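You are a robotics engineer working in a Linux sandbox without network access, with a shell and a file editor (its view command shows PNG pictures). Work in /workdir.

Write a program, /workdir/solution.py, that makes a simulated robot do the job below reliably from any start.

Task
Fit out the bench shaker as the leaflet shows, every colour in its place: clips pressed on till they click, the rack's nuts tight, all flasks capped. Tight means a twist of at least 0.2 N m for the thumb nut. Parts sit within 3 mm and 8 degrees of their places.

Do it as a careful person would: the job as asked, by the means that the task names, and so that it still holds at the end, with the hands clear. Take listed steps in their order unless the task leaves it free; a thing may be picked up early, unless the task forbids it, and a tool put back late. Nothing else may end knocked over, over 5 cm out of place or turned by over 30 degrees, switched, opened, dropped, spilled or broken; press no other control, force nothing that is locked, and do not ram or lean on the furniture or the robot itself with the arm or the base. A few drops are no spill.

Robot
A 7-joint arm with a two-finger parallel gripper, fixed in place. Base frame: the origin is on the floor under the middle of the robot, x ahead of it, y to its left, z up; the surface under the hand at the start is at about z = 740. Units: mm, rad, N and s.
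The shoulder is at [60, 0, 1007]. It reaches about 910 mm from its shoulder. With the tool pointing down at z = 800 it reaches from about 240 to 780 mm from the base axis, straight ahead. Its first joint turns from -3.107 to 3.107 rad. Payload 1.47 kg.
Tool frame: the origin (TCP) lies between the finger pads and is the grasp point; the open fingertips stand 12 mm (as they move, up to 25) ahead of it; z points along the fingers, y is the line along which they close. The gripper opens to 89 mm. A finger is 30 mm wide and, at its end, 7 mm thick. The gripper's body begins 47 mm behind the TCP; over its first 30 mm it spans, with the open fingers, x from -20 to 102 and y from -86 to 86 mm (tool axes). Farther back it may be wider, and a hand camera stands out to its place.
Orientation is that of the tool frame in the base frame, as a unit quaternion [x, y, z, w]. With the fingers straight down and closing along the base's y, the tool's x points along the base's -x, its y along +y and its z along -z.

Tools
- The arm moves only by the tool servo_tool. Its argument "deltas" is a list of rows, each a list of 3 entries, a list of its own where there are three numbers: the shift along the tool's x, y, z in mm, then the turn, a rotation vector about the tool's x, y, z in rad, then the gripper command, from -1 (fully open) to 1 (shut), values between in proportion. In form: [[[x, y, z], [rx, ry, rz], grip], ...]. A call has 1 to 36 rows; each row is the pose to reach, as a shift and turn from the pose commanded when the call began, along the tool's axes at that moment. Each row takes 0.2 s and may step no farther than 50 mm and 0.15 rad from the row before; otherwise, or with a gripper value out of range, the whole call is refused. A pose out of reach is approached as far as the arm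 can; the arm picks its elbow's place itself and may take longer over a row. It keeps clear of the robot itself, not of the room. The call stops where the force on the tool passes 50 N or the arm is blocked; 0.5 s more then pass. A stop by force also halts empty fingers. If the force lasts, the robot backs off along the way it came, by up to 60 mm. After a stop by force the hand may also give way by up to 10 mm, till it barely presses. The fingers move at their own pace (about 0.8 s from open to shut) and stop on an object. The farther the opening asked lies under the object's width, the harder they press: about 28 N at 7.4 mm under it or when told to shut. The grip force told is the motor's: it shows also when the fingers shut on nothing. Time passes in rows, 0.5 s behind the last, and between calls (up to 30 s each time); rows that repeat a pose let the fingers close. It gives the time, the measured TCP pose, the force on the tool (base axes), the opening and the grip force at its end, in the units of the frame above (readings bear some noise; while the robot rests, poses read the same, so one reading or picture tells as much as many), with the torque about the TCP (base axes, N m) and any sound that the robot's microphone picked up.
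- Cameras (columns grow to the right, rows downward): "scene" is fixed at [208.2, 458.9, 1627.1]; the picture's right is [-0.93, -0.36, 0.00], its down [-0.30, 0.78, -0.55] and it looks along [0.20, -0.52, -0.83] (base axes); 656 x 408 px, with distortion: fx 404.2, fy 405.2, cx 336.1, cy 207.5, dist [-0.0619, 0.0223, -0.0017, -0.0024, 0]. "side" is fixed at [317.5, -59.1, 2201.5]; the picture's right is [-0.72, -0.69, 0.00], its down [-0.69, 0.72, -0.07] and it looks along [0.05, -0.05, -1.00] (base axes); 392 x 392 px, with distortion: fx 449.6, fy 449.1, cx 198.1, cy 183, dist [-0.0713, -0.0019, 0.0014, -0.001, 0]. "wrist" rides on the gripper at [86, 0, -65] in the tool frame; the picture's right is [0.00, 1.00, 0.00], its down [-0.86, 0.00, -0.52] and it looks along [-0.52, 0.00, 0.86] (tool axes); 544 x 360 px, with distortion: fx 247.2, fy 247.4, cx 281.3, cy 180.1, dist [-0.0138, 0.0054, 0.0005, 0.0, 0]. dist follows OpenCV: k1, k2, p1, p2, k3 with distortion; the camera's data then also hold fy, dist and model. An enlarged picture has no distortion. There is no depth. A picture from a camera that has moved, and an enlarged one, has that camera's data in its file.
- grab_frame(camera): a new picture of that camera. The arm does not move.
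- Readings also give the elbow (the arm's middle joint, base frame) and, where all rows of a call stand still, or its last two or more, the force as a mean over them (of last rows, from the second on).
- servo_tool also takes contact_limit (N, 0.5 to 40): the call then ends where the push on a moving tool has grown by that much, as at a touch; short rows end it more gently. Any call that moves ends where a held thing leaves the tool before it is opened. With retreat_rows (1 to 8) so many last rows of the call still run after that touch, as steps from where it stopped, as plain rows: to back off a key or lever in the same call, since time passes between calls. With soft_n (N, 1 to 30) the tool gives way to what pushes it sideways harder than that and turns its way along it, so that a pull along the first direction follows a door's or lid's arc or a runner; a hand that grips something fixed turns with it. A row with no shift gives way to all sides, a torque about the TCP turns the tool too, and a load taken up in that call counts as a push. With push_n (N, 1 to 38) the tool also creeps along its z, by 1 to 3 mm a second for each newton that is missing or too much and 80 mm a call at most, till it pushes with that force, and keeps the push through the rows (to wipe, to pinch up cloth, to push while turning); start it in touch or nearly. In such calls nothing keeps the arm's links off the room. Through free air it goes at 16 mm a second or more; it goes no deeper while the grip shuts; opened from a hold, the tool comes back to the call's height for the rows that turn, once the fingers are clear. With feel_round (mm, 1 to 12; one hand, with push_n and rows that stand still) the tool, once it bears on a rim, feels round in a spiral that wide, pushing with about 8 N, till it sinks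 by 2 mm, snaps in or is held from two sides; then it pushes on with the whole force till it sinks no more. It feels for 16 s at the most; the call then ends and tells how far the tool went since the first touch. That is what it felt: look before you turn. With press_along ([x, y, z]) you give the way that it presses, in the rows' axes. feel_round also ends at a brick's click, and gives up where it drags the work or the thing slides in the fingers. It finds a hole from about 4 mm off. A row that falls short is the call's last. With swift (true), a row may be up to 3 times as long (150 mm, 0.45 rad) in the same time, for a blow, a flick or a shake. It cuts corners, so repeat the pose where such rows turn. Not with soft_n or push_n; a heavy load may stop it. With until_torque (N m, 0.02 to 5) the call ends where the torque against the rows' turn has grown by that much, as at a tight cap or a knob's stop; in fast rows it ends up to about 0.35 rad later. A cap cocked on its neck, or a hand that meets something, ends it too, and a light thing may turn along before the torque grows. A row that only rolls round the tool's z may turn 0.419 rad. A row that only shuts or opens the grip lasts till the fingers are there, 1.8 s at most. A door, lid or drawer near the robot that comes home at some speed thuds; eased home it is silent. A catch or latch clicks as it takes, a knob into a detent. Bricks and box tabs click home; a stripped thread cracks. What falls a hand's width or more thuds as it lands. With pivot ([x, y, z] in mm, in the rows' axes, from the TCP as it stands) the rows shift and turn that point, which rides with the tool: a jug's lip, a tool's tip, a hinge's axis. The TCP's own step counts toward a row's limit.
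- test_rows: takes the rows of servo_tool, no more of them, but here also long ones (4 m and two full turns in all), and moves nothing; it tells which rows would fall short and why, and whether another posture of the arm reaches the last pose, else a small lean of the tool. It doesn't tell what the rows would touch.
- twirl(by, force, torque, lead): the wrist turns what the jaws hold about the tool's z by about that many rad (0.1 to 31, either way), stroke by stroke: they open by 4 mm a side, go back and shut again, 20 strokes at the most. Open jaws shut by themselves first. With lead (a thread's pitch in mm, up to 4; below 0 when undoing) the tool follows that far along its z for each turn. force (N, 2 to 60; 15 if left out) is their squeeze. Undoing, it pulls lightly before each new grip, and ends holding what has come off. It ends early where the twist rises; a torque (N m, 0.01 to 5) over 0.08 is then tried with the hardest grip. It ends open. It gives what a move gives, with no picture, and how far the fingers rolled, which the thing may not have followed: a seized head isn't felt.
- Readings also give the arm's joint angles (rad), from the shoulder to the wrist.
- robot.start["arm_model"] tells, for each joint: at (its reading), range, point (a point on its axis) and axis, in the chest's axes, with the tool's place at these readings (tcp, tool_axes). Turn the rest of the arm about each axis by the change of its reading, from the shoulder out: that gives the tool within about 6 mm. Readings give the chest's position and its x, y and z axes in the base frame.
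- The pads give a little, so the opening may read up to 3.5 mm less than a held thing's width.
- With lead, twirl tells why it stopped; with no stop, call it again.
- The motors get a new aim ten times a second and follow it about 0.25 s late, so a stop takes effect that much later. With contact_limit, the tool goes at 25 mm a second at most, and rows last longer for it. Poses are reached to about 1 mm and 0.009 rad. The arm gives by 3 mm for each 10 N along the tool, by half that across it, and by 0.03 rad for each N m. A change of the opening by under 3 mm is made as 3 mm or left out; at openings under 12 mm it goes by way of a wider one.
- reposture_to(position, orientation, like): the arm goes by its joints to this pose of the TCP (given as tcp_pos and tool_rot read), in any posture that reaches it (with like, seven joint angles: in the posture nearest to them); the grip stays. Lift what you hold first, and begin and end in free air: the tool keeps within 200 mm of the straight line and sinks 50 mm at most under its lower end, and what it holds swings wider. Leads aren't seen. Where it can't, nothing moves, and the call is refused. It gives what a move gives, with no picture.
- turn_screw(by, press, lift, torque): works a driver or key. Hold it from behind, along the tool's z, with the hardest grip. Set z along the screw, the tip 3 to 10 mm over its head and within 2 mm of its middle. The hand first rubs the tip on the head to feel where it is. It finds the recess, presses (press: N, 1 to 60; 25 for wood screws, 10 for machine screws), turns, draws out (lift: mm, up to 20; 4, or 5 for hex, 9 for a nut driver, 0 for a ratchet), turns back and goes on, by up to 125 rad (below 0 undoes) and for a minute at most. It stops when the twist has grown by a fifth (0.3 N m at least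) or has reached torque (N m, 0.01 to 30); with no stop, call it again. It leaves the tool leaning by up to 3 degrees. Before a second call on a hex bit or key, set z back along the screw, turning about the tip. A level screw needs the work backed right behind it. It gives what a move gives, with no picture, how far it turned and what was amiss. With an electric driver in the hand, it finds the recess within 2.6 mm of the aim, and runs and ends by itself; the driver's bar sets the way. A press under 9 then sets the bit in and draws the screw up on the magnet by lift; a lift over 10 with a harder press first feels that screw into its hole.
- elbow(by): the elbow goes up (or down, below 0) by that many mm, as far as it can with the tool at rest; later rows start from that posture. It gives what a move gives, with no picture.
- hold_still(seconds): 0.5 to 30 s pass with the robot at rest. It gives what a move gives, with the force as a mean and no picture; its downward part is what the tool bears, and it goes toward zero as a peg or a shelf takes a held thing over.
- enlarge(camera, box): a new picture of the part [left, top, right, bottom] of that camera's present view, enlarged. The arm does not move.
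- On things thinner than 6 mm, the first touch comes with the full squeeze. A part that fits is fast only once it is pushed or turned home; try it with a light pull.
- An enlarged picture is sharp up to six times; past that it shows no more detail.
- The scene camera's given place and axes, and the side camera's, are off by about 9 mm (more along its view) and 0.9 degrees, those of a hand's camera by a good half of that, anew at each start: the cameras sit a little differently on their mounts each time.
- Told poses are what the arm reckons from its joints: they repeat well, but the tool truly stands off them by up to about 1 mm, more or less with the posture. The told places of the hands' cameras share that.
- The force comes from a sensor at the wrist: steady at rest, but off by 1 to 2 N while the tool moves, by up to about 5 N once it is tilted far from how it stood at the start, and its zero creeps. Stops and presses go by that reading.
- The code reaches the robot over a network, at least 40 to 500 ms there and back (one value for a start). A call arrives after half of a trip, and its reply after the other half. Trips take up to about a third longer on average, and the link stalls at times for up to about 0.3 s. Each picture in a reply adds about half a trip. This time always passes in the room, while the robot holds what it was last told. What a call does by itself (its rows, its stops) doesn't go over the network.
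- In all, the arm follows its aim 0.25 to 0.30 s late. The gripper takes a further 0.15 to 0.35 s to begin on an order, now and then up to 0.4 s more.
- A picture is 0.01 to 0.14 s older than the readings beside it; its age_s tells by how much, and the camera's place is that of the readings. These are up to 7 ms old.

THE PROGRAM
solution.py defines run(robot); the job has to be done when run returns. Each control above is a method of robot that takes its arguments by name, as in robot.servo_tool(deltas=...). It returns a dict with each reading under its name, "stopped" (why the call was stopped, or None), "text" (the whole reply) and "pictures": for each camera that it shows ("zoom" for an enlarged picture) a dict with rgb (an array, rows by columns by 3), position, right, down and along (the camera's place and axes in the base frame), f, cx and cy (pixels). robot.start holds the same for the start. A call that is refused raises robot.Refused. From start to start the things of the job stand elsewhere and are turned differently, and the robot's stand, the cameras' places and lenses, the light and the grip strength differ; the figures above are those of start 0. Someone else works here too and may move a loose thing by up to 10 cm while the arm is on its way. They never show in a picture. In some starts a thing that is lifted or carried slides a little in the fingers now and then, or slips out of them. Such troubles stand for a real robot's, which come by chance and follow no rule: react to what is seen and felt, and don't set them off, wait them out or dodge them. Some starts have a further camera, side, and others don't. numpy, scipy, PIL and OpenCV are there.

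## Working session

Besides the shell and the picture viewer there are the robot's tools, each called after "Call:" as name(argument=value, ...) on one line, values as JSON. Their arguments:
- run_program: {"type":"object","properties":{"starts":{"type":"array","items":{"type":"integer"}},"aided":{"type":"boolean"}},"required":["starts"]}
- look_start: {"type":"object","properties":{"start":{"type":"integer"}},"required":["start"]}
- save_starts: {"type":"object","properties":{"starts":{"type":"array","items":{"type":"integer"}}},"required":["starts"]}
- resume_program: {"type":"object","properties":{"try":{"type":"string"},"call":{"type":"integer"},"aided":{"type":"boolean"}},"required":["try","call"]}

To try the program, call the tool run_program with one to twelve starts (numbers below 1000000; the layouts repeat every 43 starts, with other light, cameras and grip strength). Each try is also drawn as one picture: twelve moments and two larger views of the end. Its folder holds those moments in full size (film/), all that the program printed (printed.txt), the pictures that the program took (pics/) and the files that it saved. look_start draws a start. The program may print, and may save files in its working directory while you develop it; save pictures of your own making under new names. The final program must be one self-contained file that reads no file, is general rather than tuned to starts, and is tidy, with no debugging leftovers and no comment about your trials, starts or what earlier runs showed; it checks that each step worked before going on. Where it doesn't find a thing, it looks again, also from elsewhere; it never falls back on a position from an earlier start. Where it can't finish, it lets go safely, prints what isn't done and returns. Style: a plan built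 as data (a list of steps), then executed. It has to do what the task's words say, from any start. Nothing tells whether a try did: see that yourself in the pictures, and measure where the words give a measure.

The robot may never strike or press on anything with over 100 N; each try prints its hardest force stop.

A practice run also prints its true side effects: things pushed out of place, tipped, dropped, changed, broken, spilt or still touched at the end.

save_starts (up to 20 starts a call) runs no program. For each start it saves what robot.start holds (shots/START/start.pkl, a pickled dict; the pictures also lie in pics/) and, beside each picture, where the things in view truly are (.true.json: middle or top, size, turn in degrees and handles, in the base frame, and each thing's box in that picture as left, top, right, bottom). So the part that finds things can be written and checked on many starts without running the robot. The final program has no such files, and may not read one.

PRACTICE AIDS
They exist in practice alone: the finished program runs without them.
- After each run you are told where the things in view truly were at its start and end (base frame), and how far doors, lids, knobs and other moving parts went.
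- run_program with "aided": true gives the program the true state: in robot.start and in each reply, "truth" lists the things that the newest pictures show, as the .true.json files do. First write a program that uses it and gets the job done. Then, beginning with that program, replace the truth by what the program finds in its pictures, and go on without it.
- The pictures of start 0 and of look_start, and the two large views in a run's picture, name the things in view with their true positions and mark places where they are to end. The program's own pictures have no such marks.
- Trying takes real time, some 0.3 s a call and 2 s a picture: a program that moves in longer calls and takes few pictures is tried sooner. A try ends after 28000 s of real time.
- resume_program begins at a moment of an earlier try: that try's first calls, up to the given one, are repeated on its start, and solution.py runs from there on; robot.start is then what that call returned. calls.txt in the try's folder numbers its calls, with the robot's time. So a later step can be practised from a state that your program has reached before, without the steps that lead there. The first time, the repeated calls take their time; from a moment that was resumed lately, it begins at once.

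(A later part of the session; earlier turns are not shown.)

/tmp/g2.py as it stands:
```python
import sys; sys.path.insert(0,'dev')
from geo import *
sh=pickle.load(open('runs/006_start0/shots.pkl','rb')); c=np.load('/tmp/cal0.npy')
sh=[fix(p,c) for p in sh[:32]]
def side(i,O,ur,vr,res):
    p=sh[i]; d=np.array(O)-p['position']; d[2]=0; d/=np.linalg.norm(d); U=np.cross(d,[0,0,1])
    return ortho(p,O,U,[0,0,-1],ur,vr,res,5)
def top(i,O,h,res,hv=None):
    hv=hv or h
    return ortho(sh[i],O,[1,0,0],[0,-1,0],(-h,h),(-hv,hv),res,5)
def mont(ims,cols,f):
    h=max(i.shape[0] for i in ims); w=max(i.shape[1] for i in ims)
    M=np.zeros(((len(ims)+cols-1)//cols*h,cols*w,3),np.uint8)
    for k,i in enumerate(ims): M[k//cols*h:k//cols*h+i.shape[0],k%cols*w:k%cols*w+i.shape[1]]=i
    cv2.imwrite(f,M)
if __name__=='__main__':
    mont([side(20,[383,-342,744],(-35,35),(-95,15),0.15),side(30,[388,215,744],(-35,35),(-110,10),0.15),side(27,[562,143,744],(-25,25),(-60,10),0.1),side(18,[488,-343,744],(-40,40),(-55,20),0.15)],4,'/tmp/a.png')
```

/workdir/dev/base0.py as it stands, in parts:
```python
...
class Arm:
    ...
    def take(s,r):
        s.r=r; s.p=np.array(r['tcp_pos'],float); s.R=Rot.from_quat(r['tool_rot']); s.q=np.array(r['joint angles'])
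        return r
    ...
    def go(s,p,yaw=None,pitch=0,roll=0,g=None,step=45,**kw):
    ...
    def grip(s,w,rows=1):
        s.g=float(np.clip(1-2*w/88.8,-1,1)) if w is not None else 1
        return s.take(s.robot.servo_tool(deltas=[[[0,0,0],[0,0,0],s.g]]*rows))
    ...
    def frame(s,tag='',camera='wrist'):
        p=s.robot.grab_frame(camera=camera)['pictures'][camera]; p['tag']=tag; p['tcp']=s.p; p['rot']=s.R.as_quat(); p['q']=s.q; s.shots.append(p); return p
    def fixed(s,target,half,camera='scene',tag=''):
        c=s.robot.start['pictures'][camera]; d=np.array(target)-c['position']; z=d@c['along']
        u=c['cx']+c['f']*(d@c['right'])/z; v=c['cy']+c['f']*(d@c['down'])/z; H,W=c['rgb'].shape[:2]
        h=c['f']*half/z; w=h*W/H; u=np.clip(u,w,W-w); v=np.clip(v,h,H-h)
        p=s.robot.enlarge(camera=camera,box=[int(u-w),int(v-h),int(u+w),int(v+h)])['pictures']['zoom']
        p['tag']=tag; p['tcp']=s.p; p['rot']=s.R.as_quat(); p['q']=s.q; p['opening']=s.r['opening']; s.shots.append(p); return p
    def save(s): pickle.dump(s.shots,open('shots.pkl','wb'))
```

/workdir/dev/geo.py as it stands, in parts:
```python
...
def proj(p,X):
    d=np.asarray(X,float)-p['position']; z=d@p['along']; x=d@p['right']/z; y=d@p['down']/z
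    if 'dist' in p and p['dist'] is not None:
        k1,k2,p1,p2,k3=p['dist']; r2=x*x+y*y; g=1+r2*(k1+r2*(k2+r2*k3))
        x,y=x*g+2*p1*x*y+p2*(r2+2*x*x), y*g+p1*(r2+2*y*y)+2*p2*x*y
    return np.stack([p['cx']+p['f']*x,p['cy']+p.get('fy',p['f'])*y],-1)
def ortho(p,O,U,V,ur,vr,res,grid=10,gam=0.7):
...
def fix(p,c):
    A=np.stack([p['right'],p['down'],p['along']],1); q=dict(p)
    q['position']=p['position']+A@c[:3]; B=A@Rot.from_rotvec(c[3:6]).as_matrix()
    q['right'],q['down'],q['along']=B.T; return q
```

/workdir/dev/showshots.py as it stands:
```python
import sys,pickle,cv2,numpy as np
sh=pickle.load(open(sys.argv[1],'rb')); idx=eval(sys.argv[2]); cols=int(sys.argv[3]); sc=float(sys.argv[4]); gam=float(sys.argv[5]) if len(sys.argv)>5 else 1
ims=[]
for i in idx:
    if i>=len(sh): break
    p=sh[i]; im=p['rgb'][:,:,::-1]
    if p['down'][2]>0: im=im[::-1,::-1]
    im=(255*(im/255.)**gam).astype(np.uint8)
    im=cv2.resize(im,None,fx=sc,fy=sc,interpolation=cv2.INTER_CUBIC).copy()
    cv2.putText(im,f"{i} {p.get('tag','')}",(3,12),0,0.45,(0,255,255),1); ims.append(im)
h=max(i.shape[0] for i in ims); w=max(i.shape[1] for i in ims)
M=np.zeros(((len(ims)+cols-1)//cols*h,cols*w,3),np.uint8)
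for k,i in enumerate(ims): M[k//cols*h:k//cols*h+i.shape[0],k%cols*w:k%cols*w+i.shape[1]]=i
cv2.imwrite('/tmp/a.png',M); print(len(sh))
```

Call:
run_program(starts=[0])

```text
start 0: the program ran to its end; ended at 88 s after 55 calls; force stops 0; side effects: none; picture: runs/007_start0/film.png
truly, at the start (base frame, mm): shaker tube rack middle [500.0, 287.0, 760.0], turned 0.0 degrees; white culture tube middle [556.0, 215.0, 794.0], turned -90.0 degrees; orange culture tube middle [388.0, 215.0, 794.0], turned -90.0 degrees; purple culture tube middle [612.0, 215.0, 794.0], turned -90.0 degrees; pink culture tube middle [500.0, 215.0, 794.0], turned -90.0 degrees; black culture tube middle [444.0, 215.0, 794.0], turned -90.0 degrees; red taped flask middle [592.0, -499.0, 784.0], turned -90.0 degrees; red slip cap middle [384.0, 143.0, 756.0], turned -90.0 degrees; yellow taped flask middle [383.0, -342.0, 784.0], turned -90.0 degrees; yellow slip cap middle [498.0, 143.0, 756.0], turned -90.0 degrees; green taped flask middle [593.0, -343.0, 784.0], turned -90.0 degrees; green slip cap middle [488.0, -421.0, 756.0], turned -90.0 degrees; blue taped flask middle [382.0, -498.0, 784.0], turned -90.0 degrees; blue slip cap middle [441.0, 143.0, 756.0], turned -90.0 degrees; thumb nut middle [562.0, 143.0, 765.0], turned -90.0 degrees; thumb nut middle [618.0, 143.0, 765.0], turned -90.0 degrees
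truly, at the end (base frame, mm): shaker tube rack middle [500.0, 287.0, 760.0], turned 0.0 degrees; white culture tube middle [556.0, 215.0, 794.0], turned -90.0 degrees; orange culture tube middle [388.0, 215.0, 794.0], turned -90.0 degrees; purple culture tube middle [612.0, 215.0, 794.0], turned -90.0 degrees; pink culture tube middle [500.0, 215.0, 794.0], turned -90.0 degrees; black culture tube middle [444.0, 215.0, 794.0], turned -90.0 degrees; red taped flask middle [592.0, -499.0, 784.0], turned -90.0 degrees; red slip cap middle [384.0, 143.0, 756.0], turned -90.0 degrees; yellow taped flask middle [383.0, -342.0, 784.0], turned -90.0 degrees; yellow slip cap middle [498.0, 143.0, 756.0], turned -90.0 degrees; green taped flask middle [593.0, -343.0, 784.0], turned -90.0 degrees; green slip cap middle [488.0, -421.0, 756.0], turned -90.0 degrees; blue taped flask middle [382.0, -498.0, 784.0], turned -90.0 degrees; blue slip cap middle [441.0, 143.0, 756.0], turned -90.0 degrees; thumb nut middle [562.0, 143.0, 765.0], turned -90.0 degrees; thumb nut middle [618.0, 143.0, 765.0], turned -90.0 degrees

go [540.   -6.1 984.9] err [-0.5 -1.1 -0.8] [ 0.0014 -0.0017 -0.0011] q [-0.243  0.061  0.408  1.951 -0.428  1.23  -1.239] F [0.0, -0.1, -0.2] op 88.8
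go [ 517.5 -187.2  918.1] err [ 0.6 -0.4  0.2] [0.0031 0.0006 0.0058] q [-0.609  0.23   0.124  1.892  0.239  1.166 -2.173] F [0.2, -0.3, 0.1] op 88.8
go [437.5 -92.8 921. ] err [0.3 0.4 0.6] [-0.0043 -0.0015 -0.0016] q [-0.757 -0.572  0.473  2.976 -0.7   -0.091 -2.149] F [0.2, 0.0, 0.2] op 88.8
go [ 517.6 -133.8  945. ] err [-0.7  0.3 -0.3] [ 0.0035 -0.0029 -0.002 ] q [-0.792 -0.255  0.442  2.644 -0.703  0.031 -2.243] F [-0.1, 0.0, 0.2] op 88.8
go [ 608.  -223.3  941.7] err [-0.1  0.6 -0. ] [-0.0007  0.0038  0.0046] q [-0.744  0.536  0.394  1.422 -0.023  1.297 -1.96 ] F [0.2, -0.2, 0.2] op 88.8
go [ 480. -120. 1000.] err [ 0.5  0.2 -0.4] [-0.0042  0.0026 -0.005 ] q [-0.525 -0.319  0.145  2.356  0.358  0.869  2.213] F [0.0, -0.3, 0.2] op 88.8
go [ 520. -100.  900.] err [-0.1 -0.6  0.2] [-0.0014 -0.0014  0.    ] q [-0.394  0.082  0.183  2.147 -0.019  0.913  1.372] F [0.1, -0.2, -0.1] op 88.8
STOP stopped in row 2: the force on the tool changed by as much as was asked; the commanded pose now lies on the row's line, as far along as the tool got
go [ 560. -100.  830.] err [-3.1 -0.1  8.3] [-0.0014 -0.0014  0.    ] q [-0.361  0.293  0.169  2.068 -0.07   0.784  1.422] F [-0.1, -0.1, 0.2] op 0.0
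time_s: 85.5
tcp_pos: [556.9, -100.1, 838.3]
tool_rot: [-0.707, 0.707, -0.001, 0.0]
contact_force: [-0.1, -0.1, 0.2]
moment: [0.0, -0.02, 0.01]
opening: 0.0
finger_force: 20.3
joint angles: [-0.361, 0.293, 0.169, 2.068, -0.07, 0.784, 1.422]
elbow: [188.9, -39.2, 1273.0]
joints allow a turn about the tool's z of: [1.745, -5.061]
chest position: [-0.0, -0.0, 1007.1]
chest axes: [[1.0, 0.0, 0.0], [0.0, 1.0, 0.0], [0.0, 0.0, 1.0]]
stopped in row 2: the force on the tool changed by as much as was asked; the commanded pose now lies on the row's line, as far along as the tool got
time_s: 86.8
tcp_pos: [556.3, -100.3, 838.3]
tool_rot: [-0.707, 0.707, -0.001, 0.0]
contact_force: [-0.3, 0.4, 2.8]
mean force: [0.28, 0.24, 1.48]
moment: [-0.01, -0.01, 0.01]
opening: 0.0
finger_force: 20.0
joint angles: [-0.361, 0.291, 0.169, 2.072, -0.068, 0.782, 1.421]
elbow: [187.9, -39.1, 1272.9]
chest position: [-0.1, -0.0, 1007.1]
chest axes: [[1.0, 0.0, 0.0001], [0.0, 1.0, 0.0], [-0.0001, 0.0, 1.0]]
go [ 560. -100.  900.] err [-0.7  0.2 -0.3] [ 0.0028  0.0028 -0.0014] q [-0.36   0.206  0.171  1.988 -0.04   0.955  1.403] F [0.0, -0.3, 0.1] op 0.0
```

```bash
cd /workdir; python3 dev/showshots.py runs/007_start0/shots.pkl "[19,20,21,22,23,24,2,9,14]" 3 1.1 0.8
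```

```text
25
```

View /tmp/a.png

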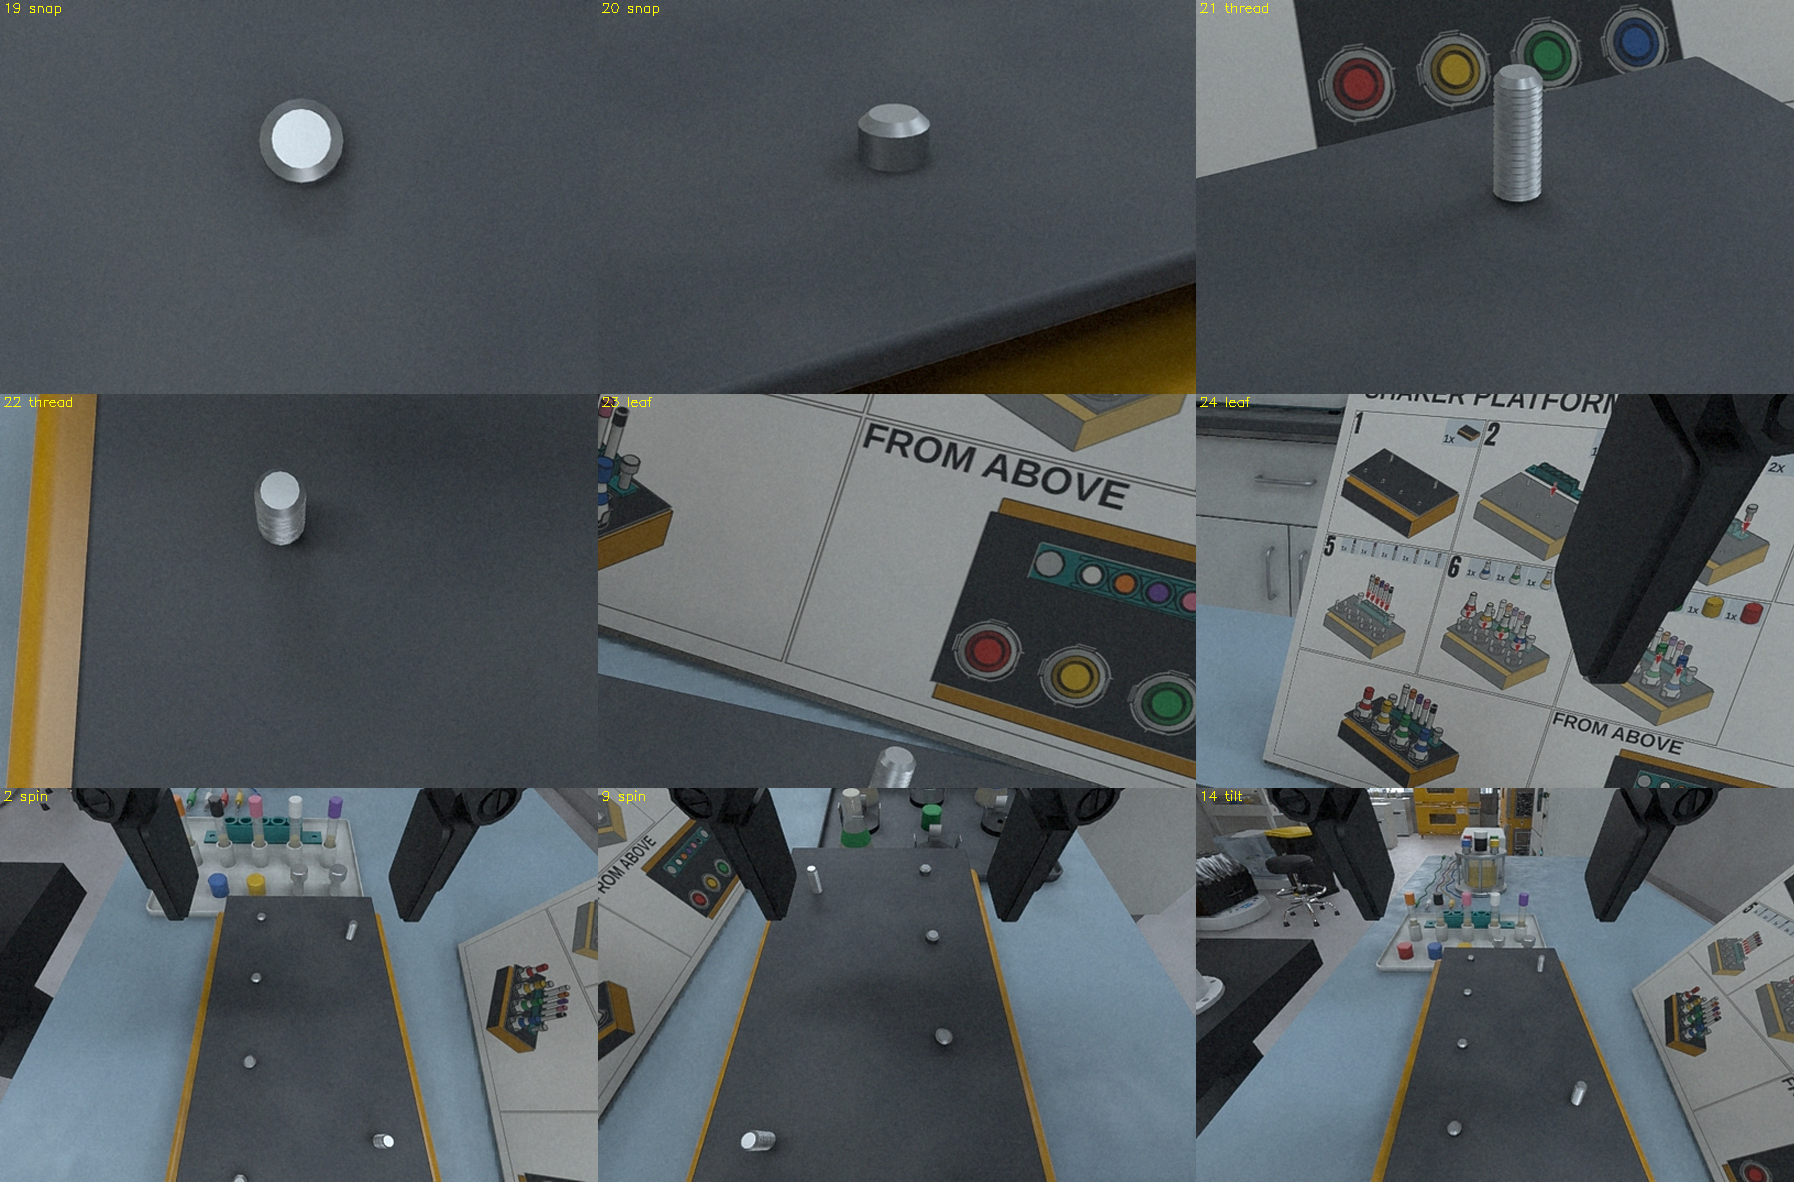

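```bash
cd /workdir; cat > dev/fit0.py <<'E'
import numpy as np, cv2
from geo import *
from scipy.ndimage import gaussian_filter1d
M=5
def arc(c,r,n=None):
    n=n or int(np.clip(2*np.pi*r/3,12,24))
    a=(np.arange(n*M)+.5).reshape(n,M)*2*np.pi/(n*M)
    e=np.stack([np.cos(a),np.sin(a),0*a],-1)
    return np.array(c,float)+r*e, np.stack([-np.sin(a),np.cos(a),0*a],-1), e[:,M//2]
def seg(a,b,n):
    a=np.array(a,float); b=np.array(b,float); t=(np.arange(n*M)+.5).reshape(n,M,1)/(n*M)
    return a+(b-a)*t, np.broadcast_to((b-a)/np.linalg.norm(b-a),(n,M,3))
def peaks(p,pts,tan,reach,sig=0.9):
    uv=proj(p,pts); t=proj(p,pts+0.05*tan)-uv; t/=np.linalg.norm(t,axis=-1,keepdims=True)
    n=np.stack([t[...,1],-t[...,0]],-1)
    s=np.arange(-reach-3,reach+3.01,0.5)
    q=(uv[:,:,None]+n[:,:,None]*s[:,None]).astype(np.float32).reshape(-1,len(s),2)
    im=p['rgb'].astype(np.float32)
    v=cv2.remap(im,q[...,0],q[...,1],cv2.INTER_LINEAR,borderMode=cv2.BORDER_REPLICATE).reshape(len(pts),M,len(s),3).mean(1)
    g=gaussian_filter1d(v,sig*2,axis=1,order=1,mode='nearest')*2
    e=np.sqrt((g**2).mean(-1))
    H,W=im.shape[:2]; c=uv[:,M//2]; inside=(c[:,0]>3)&(c[:,0]<W-4)&(c[:,1]>3)&(c[:,1]<H-4)
    a,b,d=e[:,:-2],e[:,1:-1],e[:,2:]
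    ok=(b>a)&(b>=d)&(abs(s[1:-1])<=reach)&inside[:,None]
    off=s[1:-1]+0.25*(a-d)/np.minimum(a-2*b+d,-1e-9)
    return uv,n,off,np.where(ok,b,0)
def measure(p,pts,tan,reach,tol,sig=0.9,floor=0.8):
    uv,n,off,e=peaks(p,pts,tan,reach,sig)
    sc=np.where(e>floor,e/(e+3),0)*np.exp(-0.5*(np.where(e>0,off,0)/tol)**2)
    k=sc.argmax(1); i=np.arange(len(k))
    ok=sc[i,k]>0.02
    d=np.where(ok,off[i,k],0); w=np.where(ok,e[i,k]/(e[i,k]+3),0)
    return uv.mean(1)+n.mean(1)*d[:,None], n.mean(1), w
E
cat > /tmp/c1.py <<'E'
import sys; sys.path.insert(0,'dev')
from fit0 import *
from g2 import mont
sh=pickle.load(open('runs/007_start0/shots.pkl','rb')); c=np.load('/tmp/cal0.npy')
ims=[]
for i in (2,4,6,15):
    ims.append(ortho(fix(sh[i],c),[550,-100,813],[0,-1,0],[-1,0,0],(-180,180),(-110,110),0.4,10))
mont(ims,2,'/tmp/a.png')
E
cp /tmp/g2.py dev/g2.py; sed -i "s/^sh=/if __name__=='__main__': sh=/; s/; c=np.load/; c=np.load/" dev/g2.py; python3 /tmp/c1.py
```

```text
(no output)
```

View /tmp/a.png

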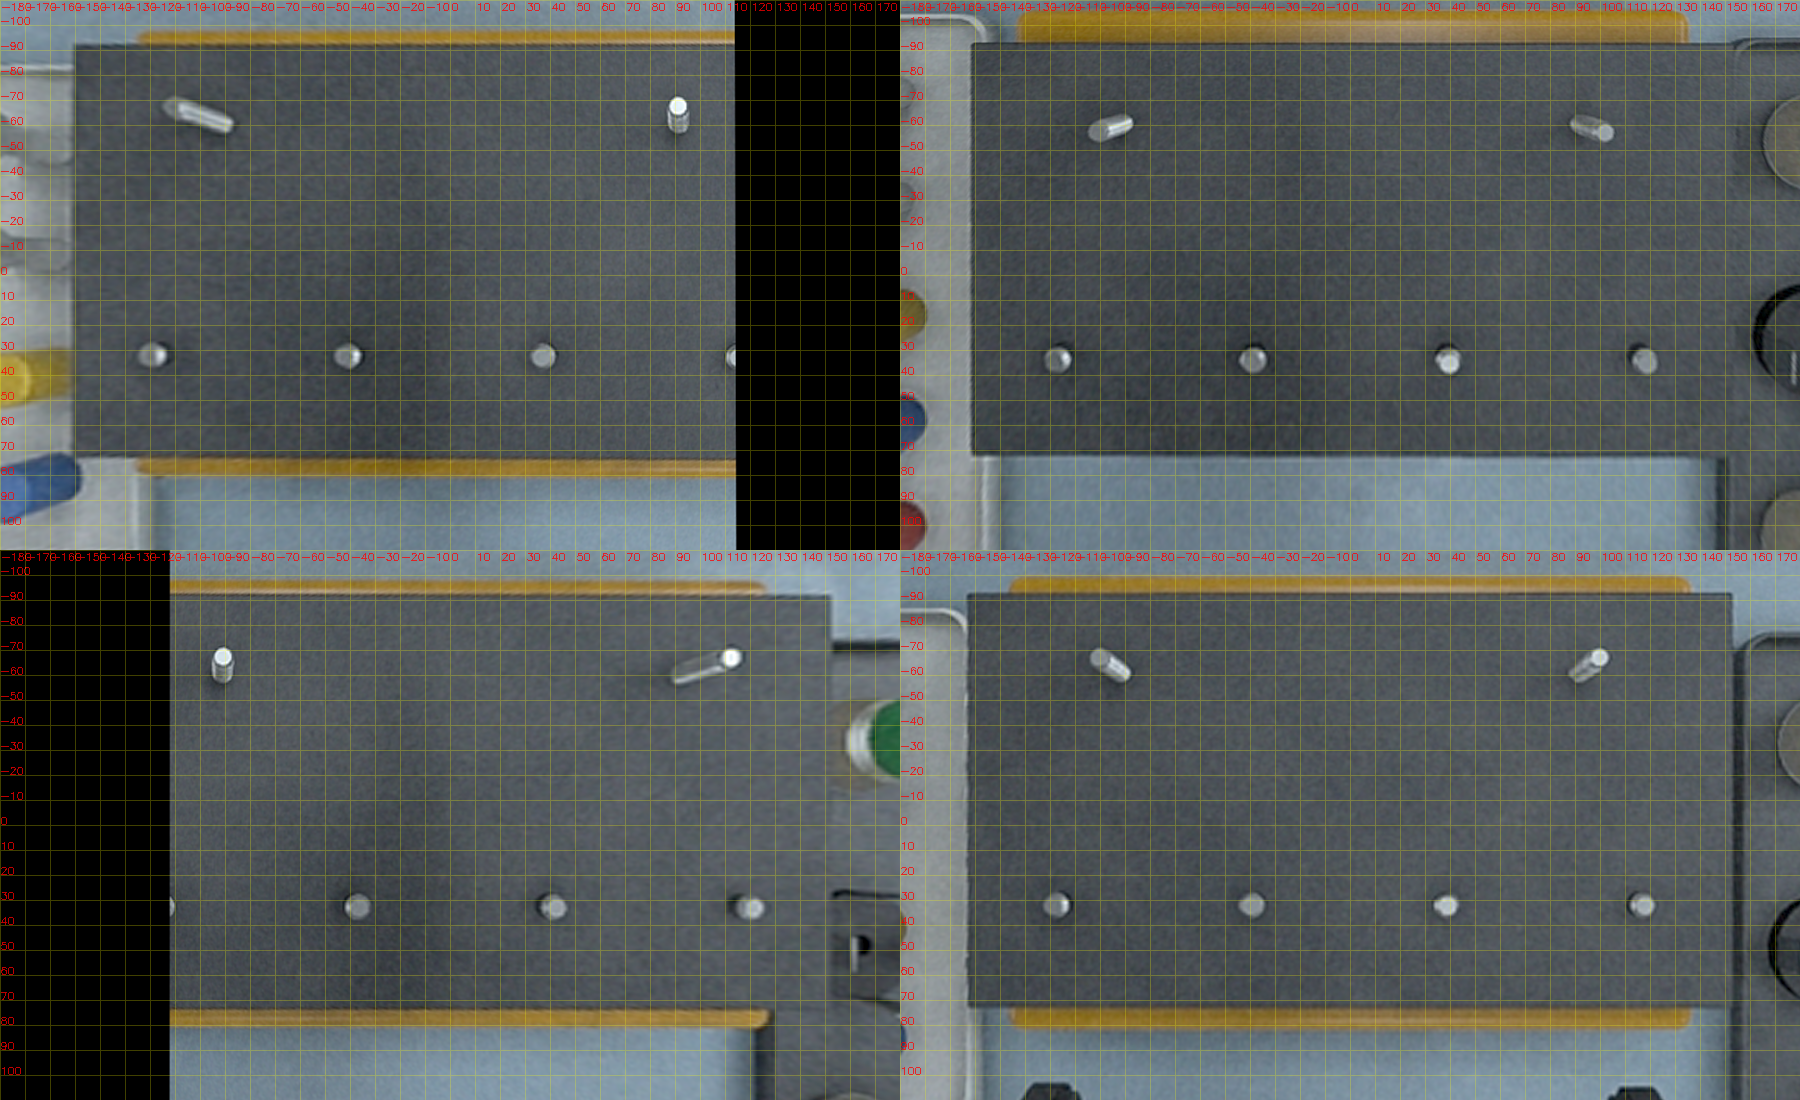

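```bash
cd /workdir; cat > /tmp/c2.py <<'E'
import sys; sys.path.insert(0,'dev')
from fit0 import *
from scipy.optimize import least_squares
np.set_printoptions(suppress=True,linewidth=160)
sh=pickle.load(open('runs/007_start0/shots.pkl','rb'))[:23]+[p for p in pickle.load(open('runs/006_start0/shots.pkl','rb'))[:14] if 'dist' not in p]; c=np.load('/tmp/cal0.npy')
names='x y z yaw hu hv su pitch sh tu tv th thick rs rt'.split()
g0=np.array([560,-100,812.5,0,82.5,152,-42.7,77,7,50,91,24,4,5,4.])
def model(g,eye,masks=None):
    x,y,z,yaw,hu,hv,su,pitch,sh_,tu,tv,th,thick,rs,rt=g
    R=Rot.from_rotvec([0,0,yaw]); e=R.inv().apply(eye-[x,y,z]); P=[];T=[];V=[]
    for k in range(4):
        cc=np.array([su,(k-1.5)*pitch,sh_])
        for r,dz in ((rs,-1.5),(rs-1.5,0)):
            p,t,n=arc(cc+[0,0,dz],r); P.append(p);T.append(t)
            d=e-cc; d/=np.linalg.norm(d); V.append((n@d+d[2]>0.1) if dz else np.ones(len(p),bool))
    for s in (-1,1):
        cc=np.array([tu,s*tv,th]); p,t,n=arc(cc,rt-1.1); P.append(p);T.append(t);V.append(np.ones(len(p),bool))
    for s in (-1,1):
        dz=-thick if s*e[0]>hu else 0
        p,t=seg([s*hu,-hv+5,dz],[s*hu,hv-5,dz],24); P.append(p);T.append(t);V.append(np.ones(24,bool))
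        dz=-thick if s*e[1]>hv else 0
        p,t=seg([-hu+5,s*hv,dz],[hu-5,s*hv,dz],16); P.append(p);T.append(t);V.append(np.ones(16,bool))
    A=R.as_matrix()
    return np.concatenate(P)@A.T+[x,y,z],np.concatenate(T)@A.T,np.concatenate(V)
x=np.r_[c,g0]; D=np.zeros((len(sh),6))
def world(p,d):
    q=dict(p); R=Rot.from_rotvec(d[3:]); q['position']=p['tcp']+R.apply(p['position']-p['tcp'])+d[:3]
    for k in ('right','down','along'): q[k]=R.apply(p[k])
    return q
for it,tol in enumerate([4,3,2,1.2,1,0.8,0.8]):
    obs=[]
    for p,d in zip(sh,D):
        q=fix(world(p,d),x[:6]); P,T,V=model(x[6:],q['position']); mm=p['f']/250
        uv,n,w=measure(q,P,T,int(tol*2.5*max(1,mm*.6))+1,tol*max(1,mm*.6)); w=w*V
        sm=np.arange(len(w))<120; w[sm]*=np.clip(mm-0.9,0.05,1); obs.append((uv,n,w))
    def rv(i,x,d):
        q=fix(world(sh[i],d),x[:6]); P,T,V=model(x[6:],q['position']); uv,n,w=obs[i]
        return np.r_[((proj(q,P).mean(1)-uv)*n).sum(1)*w/0.3, d[:3]/0.5,d[3:]/0.0015]
    # joint GN
    N=len(x)+6*len(sh); 
    for _ in range(2):
        H=np.zeros((N,N)); b=np.zeros(N); tot=[]
        for i in range(len(sh)):
            r=rv(i,x,D[i]); idx=np.r_[np.arange(len(x)),len(x)+6*i+np.arange(6)]; v=np.r_[x,D[i]]
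            J=np.stack([(rv(i,(v+1e-5*e)[:-6],(v+1e-5*e)[-6:])-r)/1e-5 for e in np.eye(len(v))],1)
            w=1/(1+(r/1.5)**2); w[-6:]=1
            H[np.ix_(idx,idx)]+=J.T@(J*w[:,None]); b[idx]+=J.T@(w*r); tot.append(np.median(abs(r[:-6][obs[i][2]>0.1])))
        s=np.linalg.solve(H+1e-6*np.eye(N),-b); x=x+s[:len(x)]; D=D+s[len(x):].reshape(-1,6)
print(x[:6].round(4),dict(zip(names,x[6:].round(3).tolist())), np.round(tot,2))
print(np.sqrt(np.diag(np.linalg.inv(H)))[:21].round(3))
for p,d in zip(sh,D): print(p['tag'],p['tcp'],p['q'],d[:3].round(2),(d[3:]*1000).round(1))
np.save('/tmp/cal1.npy',x[:6])
E
time python3 /tmp/c2.py
```

```text
[ 2.2596 -3.7589 -9.7603  0.0023 -0.0009 -0.0053] {'x': 559.911, 'y': -99.838, 'z': 812.126, 'yaw': 0.001, 'hu': 84.85, 'hv': 155.724, 'su': -41.925, 'pitch': 77.886, 'sh': 7.282, 'tu': 52.026, 'tv': 92.875, 'th': 22.722, 'thick': 0.811, 'rs': 4.998, 'rt': 4.142} [0.21 0.27 0.13 0.16 0.27 0.3  0.17 0.16 0.27 0.15 0.26 0.18 0.15 0.25 0.17 0.19 0.2  0.25 0.24 0.1  1.91 0.35 2.1  0.44 0.32 0.16 0.28 0.37 0.33 0.4 ]
[0.195 0.258 0.554 0.    0.001 0.001 0.113 0.115 0.434 0.001 0.152 0.281 0.079 0.14  0.079 0.109 0.17  0.087 0.147 0.013 0.021]
spin [ 549.8 -100.7  960.5] [-0.496  0.11   0.304  1.934 -0.035  1.101  2.616] [-0.01 -0.05  0.26] [ 1.4  0.6 -0.2]
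spin [550.3 -99.5 959.4] [-0.511  0.115  0.323  1.932 -0.038  1.101  1.922] [ 0.03 -0.17  0.2 ] [ 2.3  0.4 -0.6]
spin [550.7 -99.7 959.5] [-0.524  0.113  0.339  1.936 -0.045  1.096  1.401] [0.13 0.05 0.28] [ 1.1 -0.1  1.1]
spin [ 549.4 -100.2  960.4] [-0.546  0.115  0.36   1.93  -0.044  1.108  0.616] [-0.14 -0.1   0.04] [1.6 0.8 1.5]
spin [549.7 -99.9 960.4] [-0.571  0.113  0.384  1.934 -0.045  1.101 -0.171] [0.08 0.25 0.47] [1.8 0.3 0.2]
spin [549.8 -99.8 959.6] [-0.593  0.117  0.41   1.934 -0.049  1.101 -0.951] [-0.18  0.12 -0.19] [ 1.3 -0.1 -0.2]
spin [549.8 -99.8 960. ] [-0.71   0.122  0.536  1.936 -0.077  1.101 -1.712] [0.34 0.15 0.02] [ 1.2 -0.4  1. ]
spin [ 551.  -100.7  960. ] [-0.745  0.131  0.571  1.927 -0.079  1.107 -2.587] [-0.06  0.08 -0.01] [ 1.5 -0.7 -0.8]
spin [549.7 -99.3 900.6] [-0.726  0.199  0.552  2.028 -0.127  0.948 -2.55 ] [ 0.05 -0.07 -0.18] [ 1.6 -0.9  0.3]
spin [550.  -99.7 899.7] [-0.634  0.19   0.452  2.03  -0.099  0.942 -1.696] [-0.07  0.23 -0.17] [1.9 0.1 0. ]
spin [ 549.4 -100.6  900. ] [-0.478  0.176  0.288  2.035 -0.061  0.934 -0.162] [-0.16  0.1   0.18] [ 1.8  0.2 -1.2]
spin [ 550.7 -100.2  900.4] [-0.407  0.182  0.218  2.023 -0.054  0.946  1.41 ] [-0.1  -0.27  0.4 ] [ 1.  -0.6 -0.1]
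spin [549.8 -99.8 900. ] [-0.326  0.171  0.133  2.035 -0.028  0.935  2.265] [ 0.07 -0.24  0.17] [ 1.7 -0.4 -1. ]
tilt [ 539.6  -46.5 1000.8] [-0.164  0.033  0.25   1.941 -0.431  1.237  1.813] [-0.37  0.21 -0.35] [1.2 0.8 0.6]
tilt [ 541.2 -193.5  985.1] [-0.534  0.302  0.002  1.607  0.333  1.443  0.956] [ 0.02 -0.09  0.46] [ 1.2 -0.2  0.4]
tilt [ 486.  -100.   971.2] [-0.3   -0.353  0.038  2.522  0.199  0.593 -0.401] [-0.26 -0.23  0.13] [ 1.  -0.3 -0.4]
tilt [605.6 -99.4 977.8] [-0.234  0.574  0.117  1.19  -0.103  1.677 -0.124] [-0.68  0.15  0.08] [ 0.9 -1.5 -0.5]
tilt [ 540.7 -153.6 1001. ] [-0.627  0.23   0.171  1.672  0.326  1.429 -2.105] [ 0.04 -0.23 -0.11] [ 0.7  0.5 -0.8]
tilt [539.5  -7.2 984.1] [-0.243  0.061  0.408  1.951 -0.428  1.23  -1.239] [-0.2   0.37 -0.29] [1.4 0.3 0.7]
snap [ 518.1 -187.6  918.3] [-0.609  0.23   0.124  1.892  0.239  1.166 -2.173] [-0.16  0.06 -0.  ] [0.  0.1 0.1]
snap [437.8 -92.4 921.6] [-0.757 -0.572  0.473  2.976 -0.7   -0.091 -2.149] [ 0.92 -0.07  0.81] [ 0.2 -0.8 -0. ]
thread [ 516.9 -133.5  944.7] [-0.792 -0.255  0.442  2.644 -0.703  0.031 -2.243] [-0.39 -0.11 -0.53] [ 1.7  3.4 -0.5]
thread [ 607.9 -222.7  941.7] [-0.744  0.536  0.394  1.422 -0.023  1.297 -1.96 ] [ 0.65 -0.89 -0.23] [-0.9  0.2 -0.3]
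cal [ 469.5 -142.4  980.7] [-0.548 -0.129  0.202  2.14   0.031  1.129  2.257] [-0.45 -0.11  0.3 ] [ 0.7 -0.7  0. ]
cal [ 489.9 -153.7  981. ] [-0.494 -0.049  0.148  2.056  0.007  1.138  1.22 ] [ 0.21 -0.15 -0.17] [ 1.3 -0.6 -0.5]
cal [490.7 -79.2 914.2] [-0.36  -0.038  0.365  2.283 -0.525  0.962  1.897] [-0.13 -0.02 -0.18] [ 0.4  0.6 -0.1]
cal [ 498.8 -130.   981.4] [-0.251 -0.11  -0.045  2.142  0.026  1.026 -0.307] [ 0.1   0.27 -0.17] [1.1 0.4 0. ]
cal [ 574.6 -129.6  951.2] [-0.209  0.421 -0.017  1.497 -0.047  1.466 -0.215] [ 0.63  0.18 -0.38] [1.  0.5 1. ]
cal [ 490.2 -106.6  981.1] [-0.265 -0.099  0.024  2.112 -0.003  1.126 -1.817] [-0.01  0.21 -0.41] [ 0.8 -0.6  0.1]
cal [ 489.5 -137.1 1059.6] [-0.337 -0.021 -0.096  1.798  0.236  1.473 -2.033] [ 0.09  0.39 -0.41] [ 1.6 -0.8 -0.2]
real	0m10.394s
user	0m8.787s
sys	0m0.289s
```

```bash
cd /workdir; cat > /tmp/c3.py <<'E'
import sys; sys.path.insert(0,'dev')
from fit0 import *
from g2 import mont
sh=pickle.load(open('runs/006_start0/shots.pkl','rb')); c=np.load('/tmp/cal1.npy')
sh=[fix(p,c) for p in sh[:32]]
def side(i,O,ur,vr,res,U=None):
    p=sh[i]; d=np.array(O)-p['position']; d[2]=0; d/=np.linalg.norm(d); U=np.cross(d,[0,0,1]) if U is None else U
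    return ortho(p,O,U,[0,0,-1],ur,vr,res,5)
def top(i,O,h,res,hv=None):
    hv=hv or h
    return ortho(sh[i],O,[1,0,0],[0,-1,0],(-h,h),(-hv,hv),res,5)
a=[top(23,[500,287,748],112,0.12,22),top(23,[500,287,777],112,0.12,22),side(24,[500,287+15,744],(-112,112),(-45,5),0.12,[-1,0,0])]
b=[top(16,[488,-343,751],36,0.12),top(16,[488,-343,771],36,0.12),side(17,[488,-343,744],(-36,36),(-50,22),0.12)]
mont(a,1,'/tmp/x.png'); mont(b,3,'/tmp/y.png'); x=cv2.imread('/tmp/x.png'); y=cv2.imread('/tmp/y.png'); y=np.pad(y,((0,0),(0,x.shape[1]-y.shape[1]),(0,0)))
cv2.imwrite('/tmp/a.png',np.vstack([x,y]))
E
sed -i 's/^if __name__==.__main__.: sh=.*//; s/^if __name__==.__main__.: sh=\[fix.*//' dev/g2.py; python3 /tmp/c3.py
```

```text
(no output)
```

View /tmp/a.png

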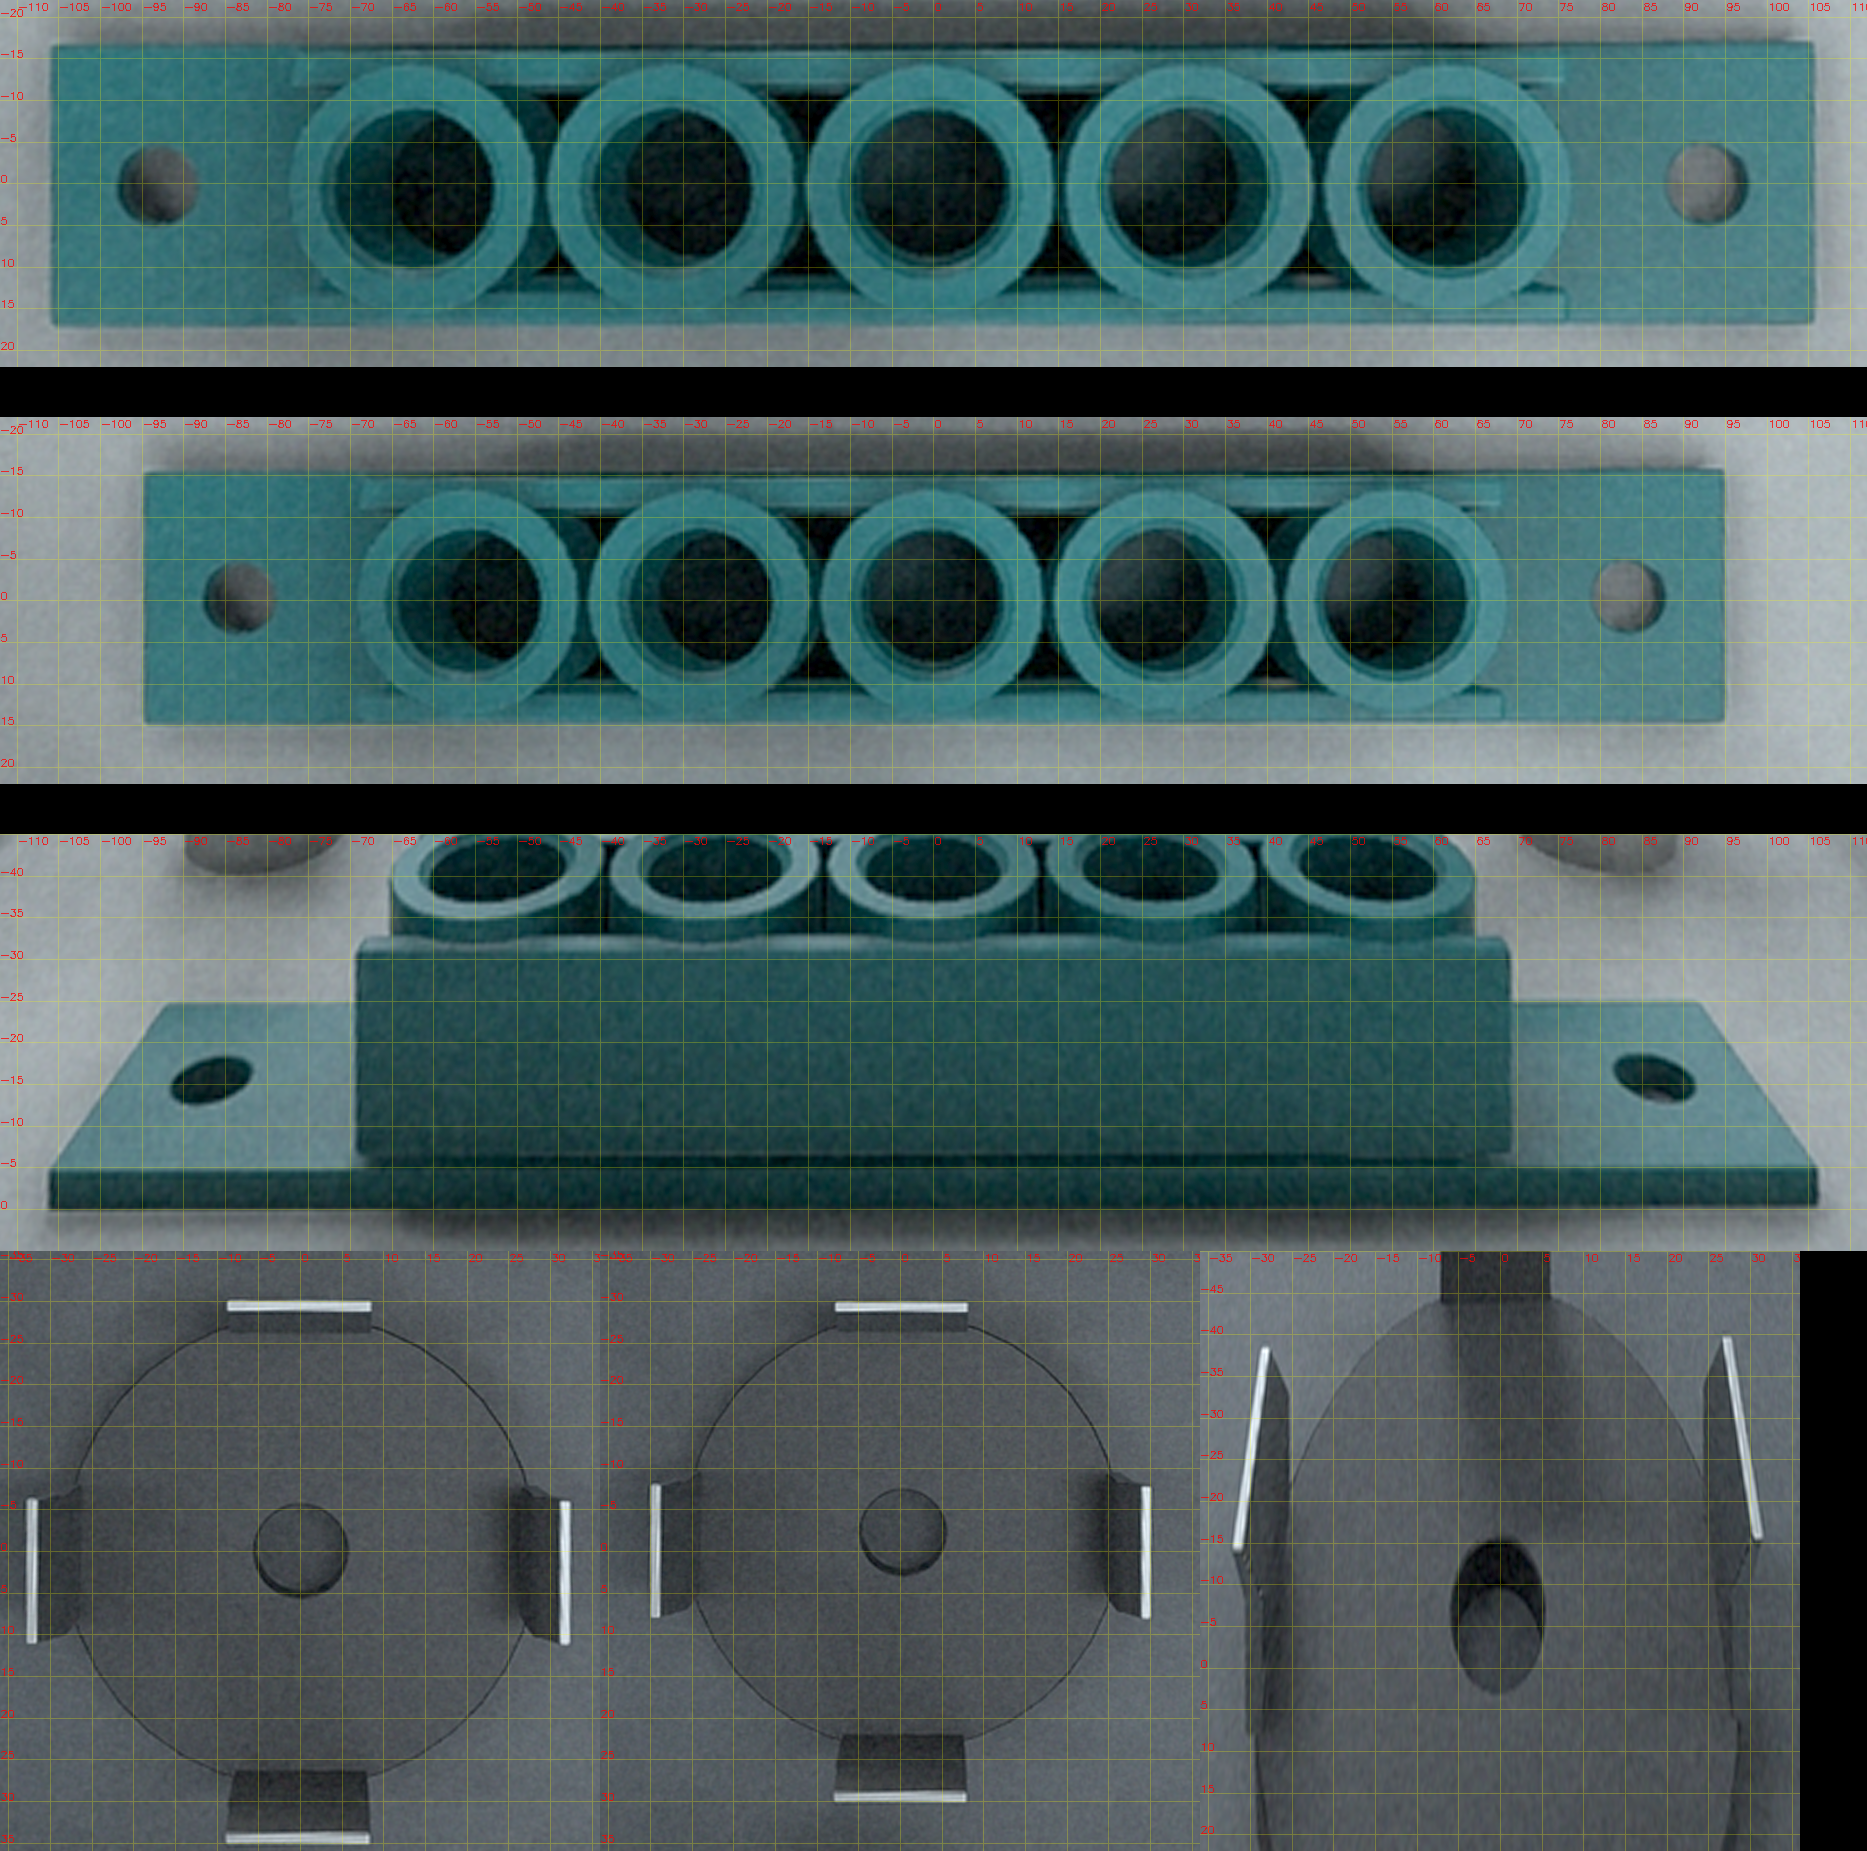

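```bash
cd /workdir; cat >> dev/base0.py <<'E'
    def rel(s,d,rv=(0,0,0),n=1,tag='',**kw):
        d=s.R.inv().apply(d); rv=s.R.inv().apply(rv)
        r=s.take(s.robot.servo_tool(deltas=[[list(d*k/n),list(rv*k/n),s.g] for k in range(1,n+1)],**kw)); s.say(tag,r); return r
    def say(s,tag,r):
        s.take(r); ex=[l for l in r['text'].split('\n') if l.split(':')[0] not in ('time_s','tcp_pos','tool_rot','contact_force','moment','opening','finger_force','joint angles','elbow','chest position','chest axes','mean force',"joints allow a turn about the tool's z of")]
        print(tag,'t',r['time_s'],r['tcp_pos'],'F',r.get('mean force',r['contact_force']),'M',r['moment'],'op',r['opening'],r['finger_force'],'q7',r['joint angles'][6],ex,[k for k in r if k not in s.robot.start and k not in ('mean force',"joints allow a turn about the tool's z of")])
    def truth(s,name):
        r=s.robot.grab_frame(camera='side')
        print([(t['name'],t['centre'],t['yaw'],t['tilt'],t['foot_top_z']) for t in r.get('truth',[]) if name in t['name']])
E
cat > dev/ex3.py <<'E'
def run(robot):
    a=Arm(robot); D=np.radians
    a.go([472,287,950],D(180),g=0.1)
    a.go([472,287,830],D(180))
    for k in range(5): a.go([472,287,830],D(180))
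    a.frame('hover')
    a.go([472,287,778],D(180),contact_limit=5); a.go([472,287,778],D(180))
    a.frame('at'); a.fixed([490,260,800],90,tag='at')
    a.say('grip',a.grip(None)); a.frame('grip')
    a.rel([0,0,110],n=4,tag='lift'); a.frame('lift'); a.truth('rack')
    a.go([612,-72,920],D(270)); a.go([612,-72,876],D(270)); a.go([612,-72,876],D(270)); a.frame('above'); a.fixed([612,-100,830],110,tag='above'); a.truth('rack')
    a.rel([0,0,-33],n=6,contact_limit=8,tag='down'); a.frame('down')
    a.say('open',a.grip(40)); a.rel([0,0,80],n=2); a.frame('done'); a.truth('rack')
    a.go([560,0,950],D(90))
    for nut,st in (([562,143],[612,-193]),([618,143],[612,-7])):
        a.go(nut+[900],D(270),g=0.1); a.go(nut+[840],D(270)); a.frame('nut')
        a.go(nut+[797],D(270),contact_limit=5);a.go(nut+[797],D(270))
        a.say('grip',a.grip(None)); a.rel([0,0,110],n=4,tag='lift'); a.frame('lift')
        a.go(st+[920],D(180)); a.go(st+[893],D(180)); a.go(st+[893],D(180)); a.frame('above'); a.fixed(st+[850],60,tag='above')
        a.rel([0,0,-20],n=5,contact_limit=5,tag='down'); a.frame('down')
        for k in range(6):
            r=robot.twirl(by=25,force=15,torque=0.3,lead=1.25); a.say('twirl',r); a.truth('nut')
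            if 'twist' in r['text'] or r['stopped']: break
        a.fixed(st+[850],60,tag='after'); a.g=0; a.rel([0,0,60],n=2)
    a.save()
E
cat dev/base0.py dev/ex3.py > solution.py
```

```text
(no output)
```

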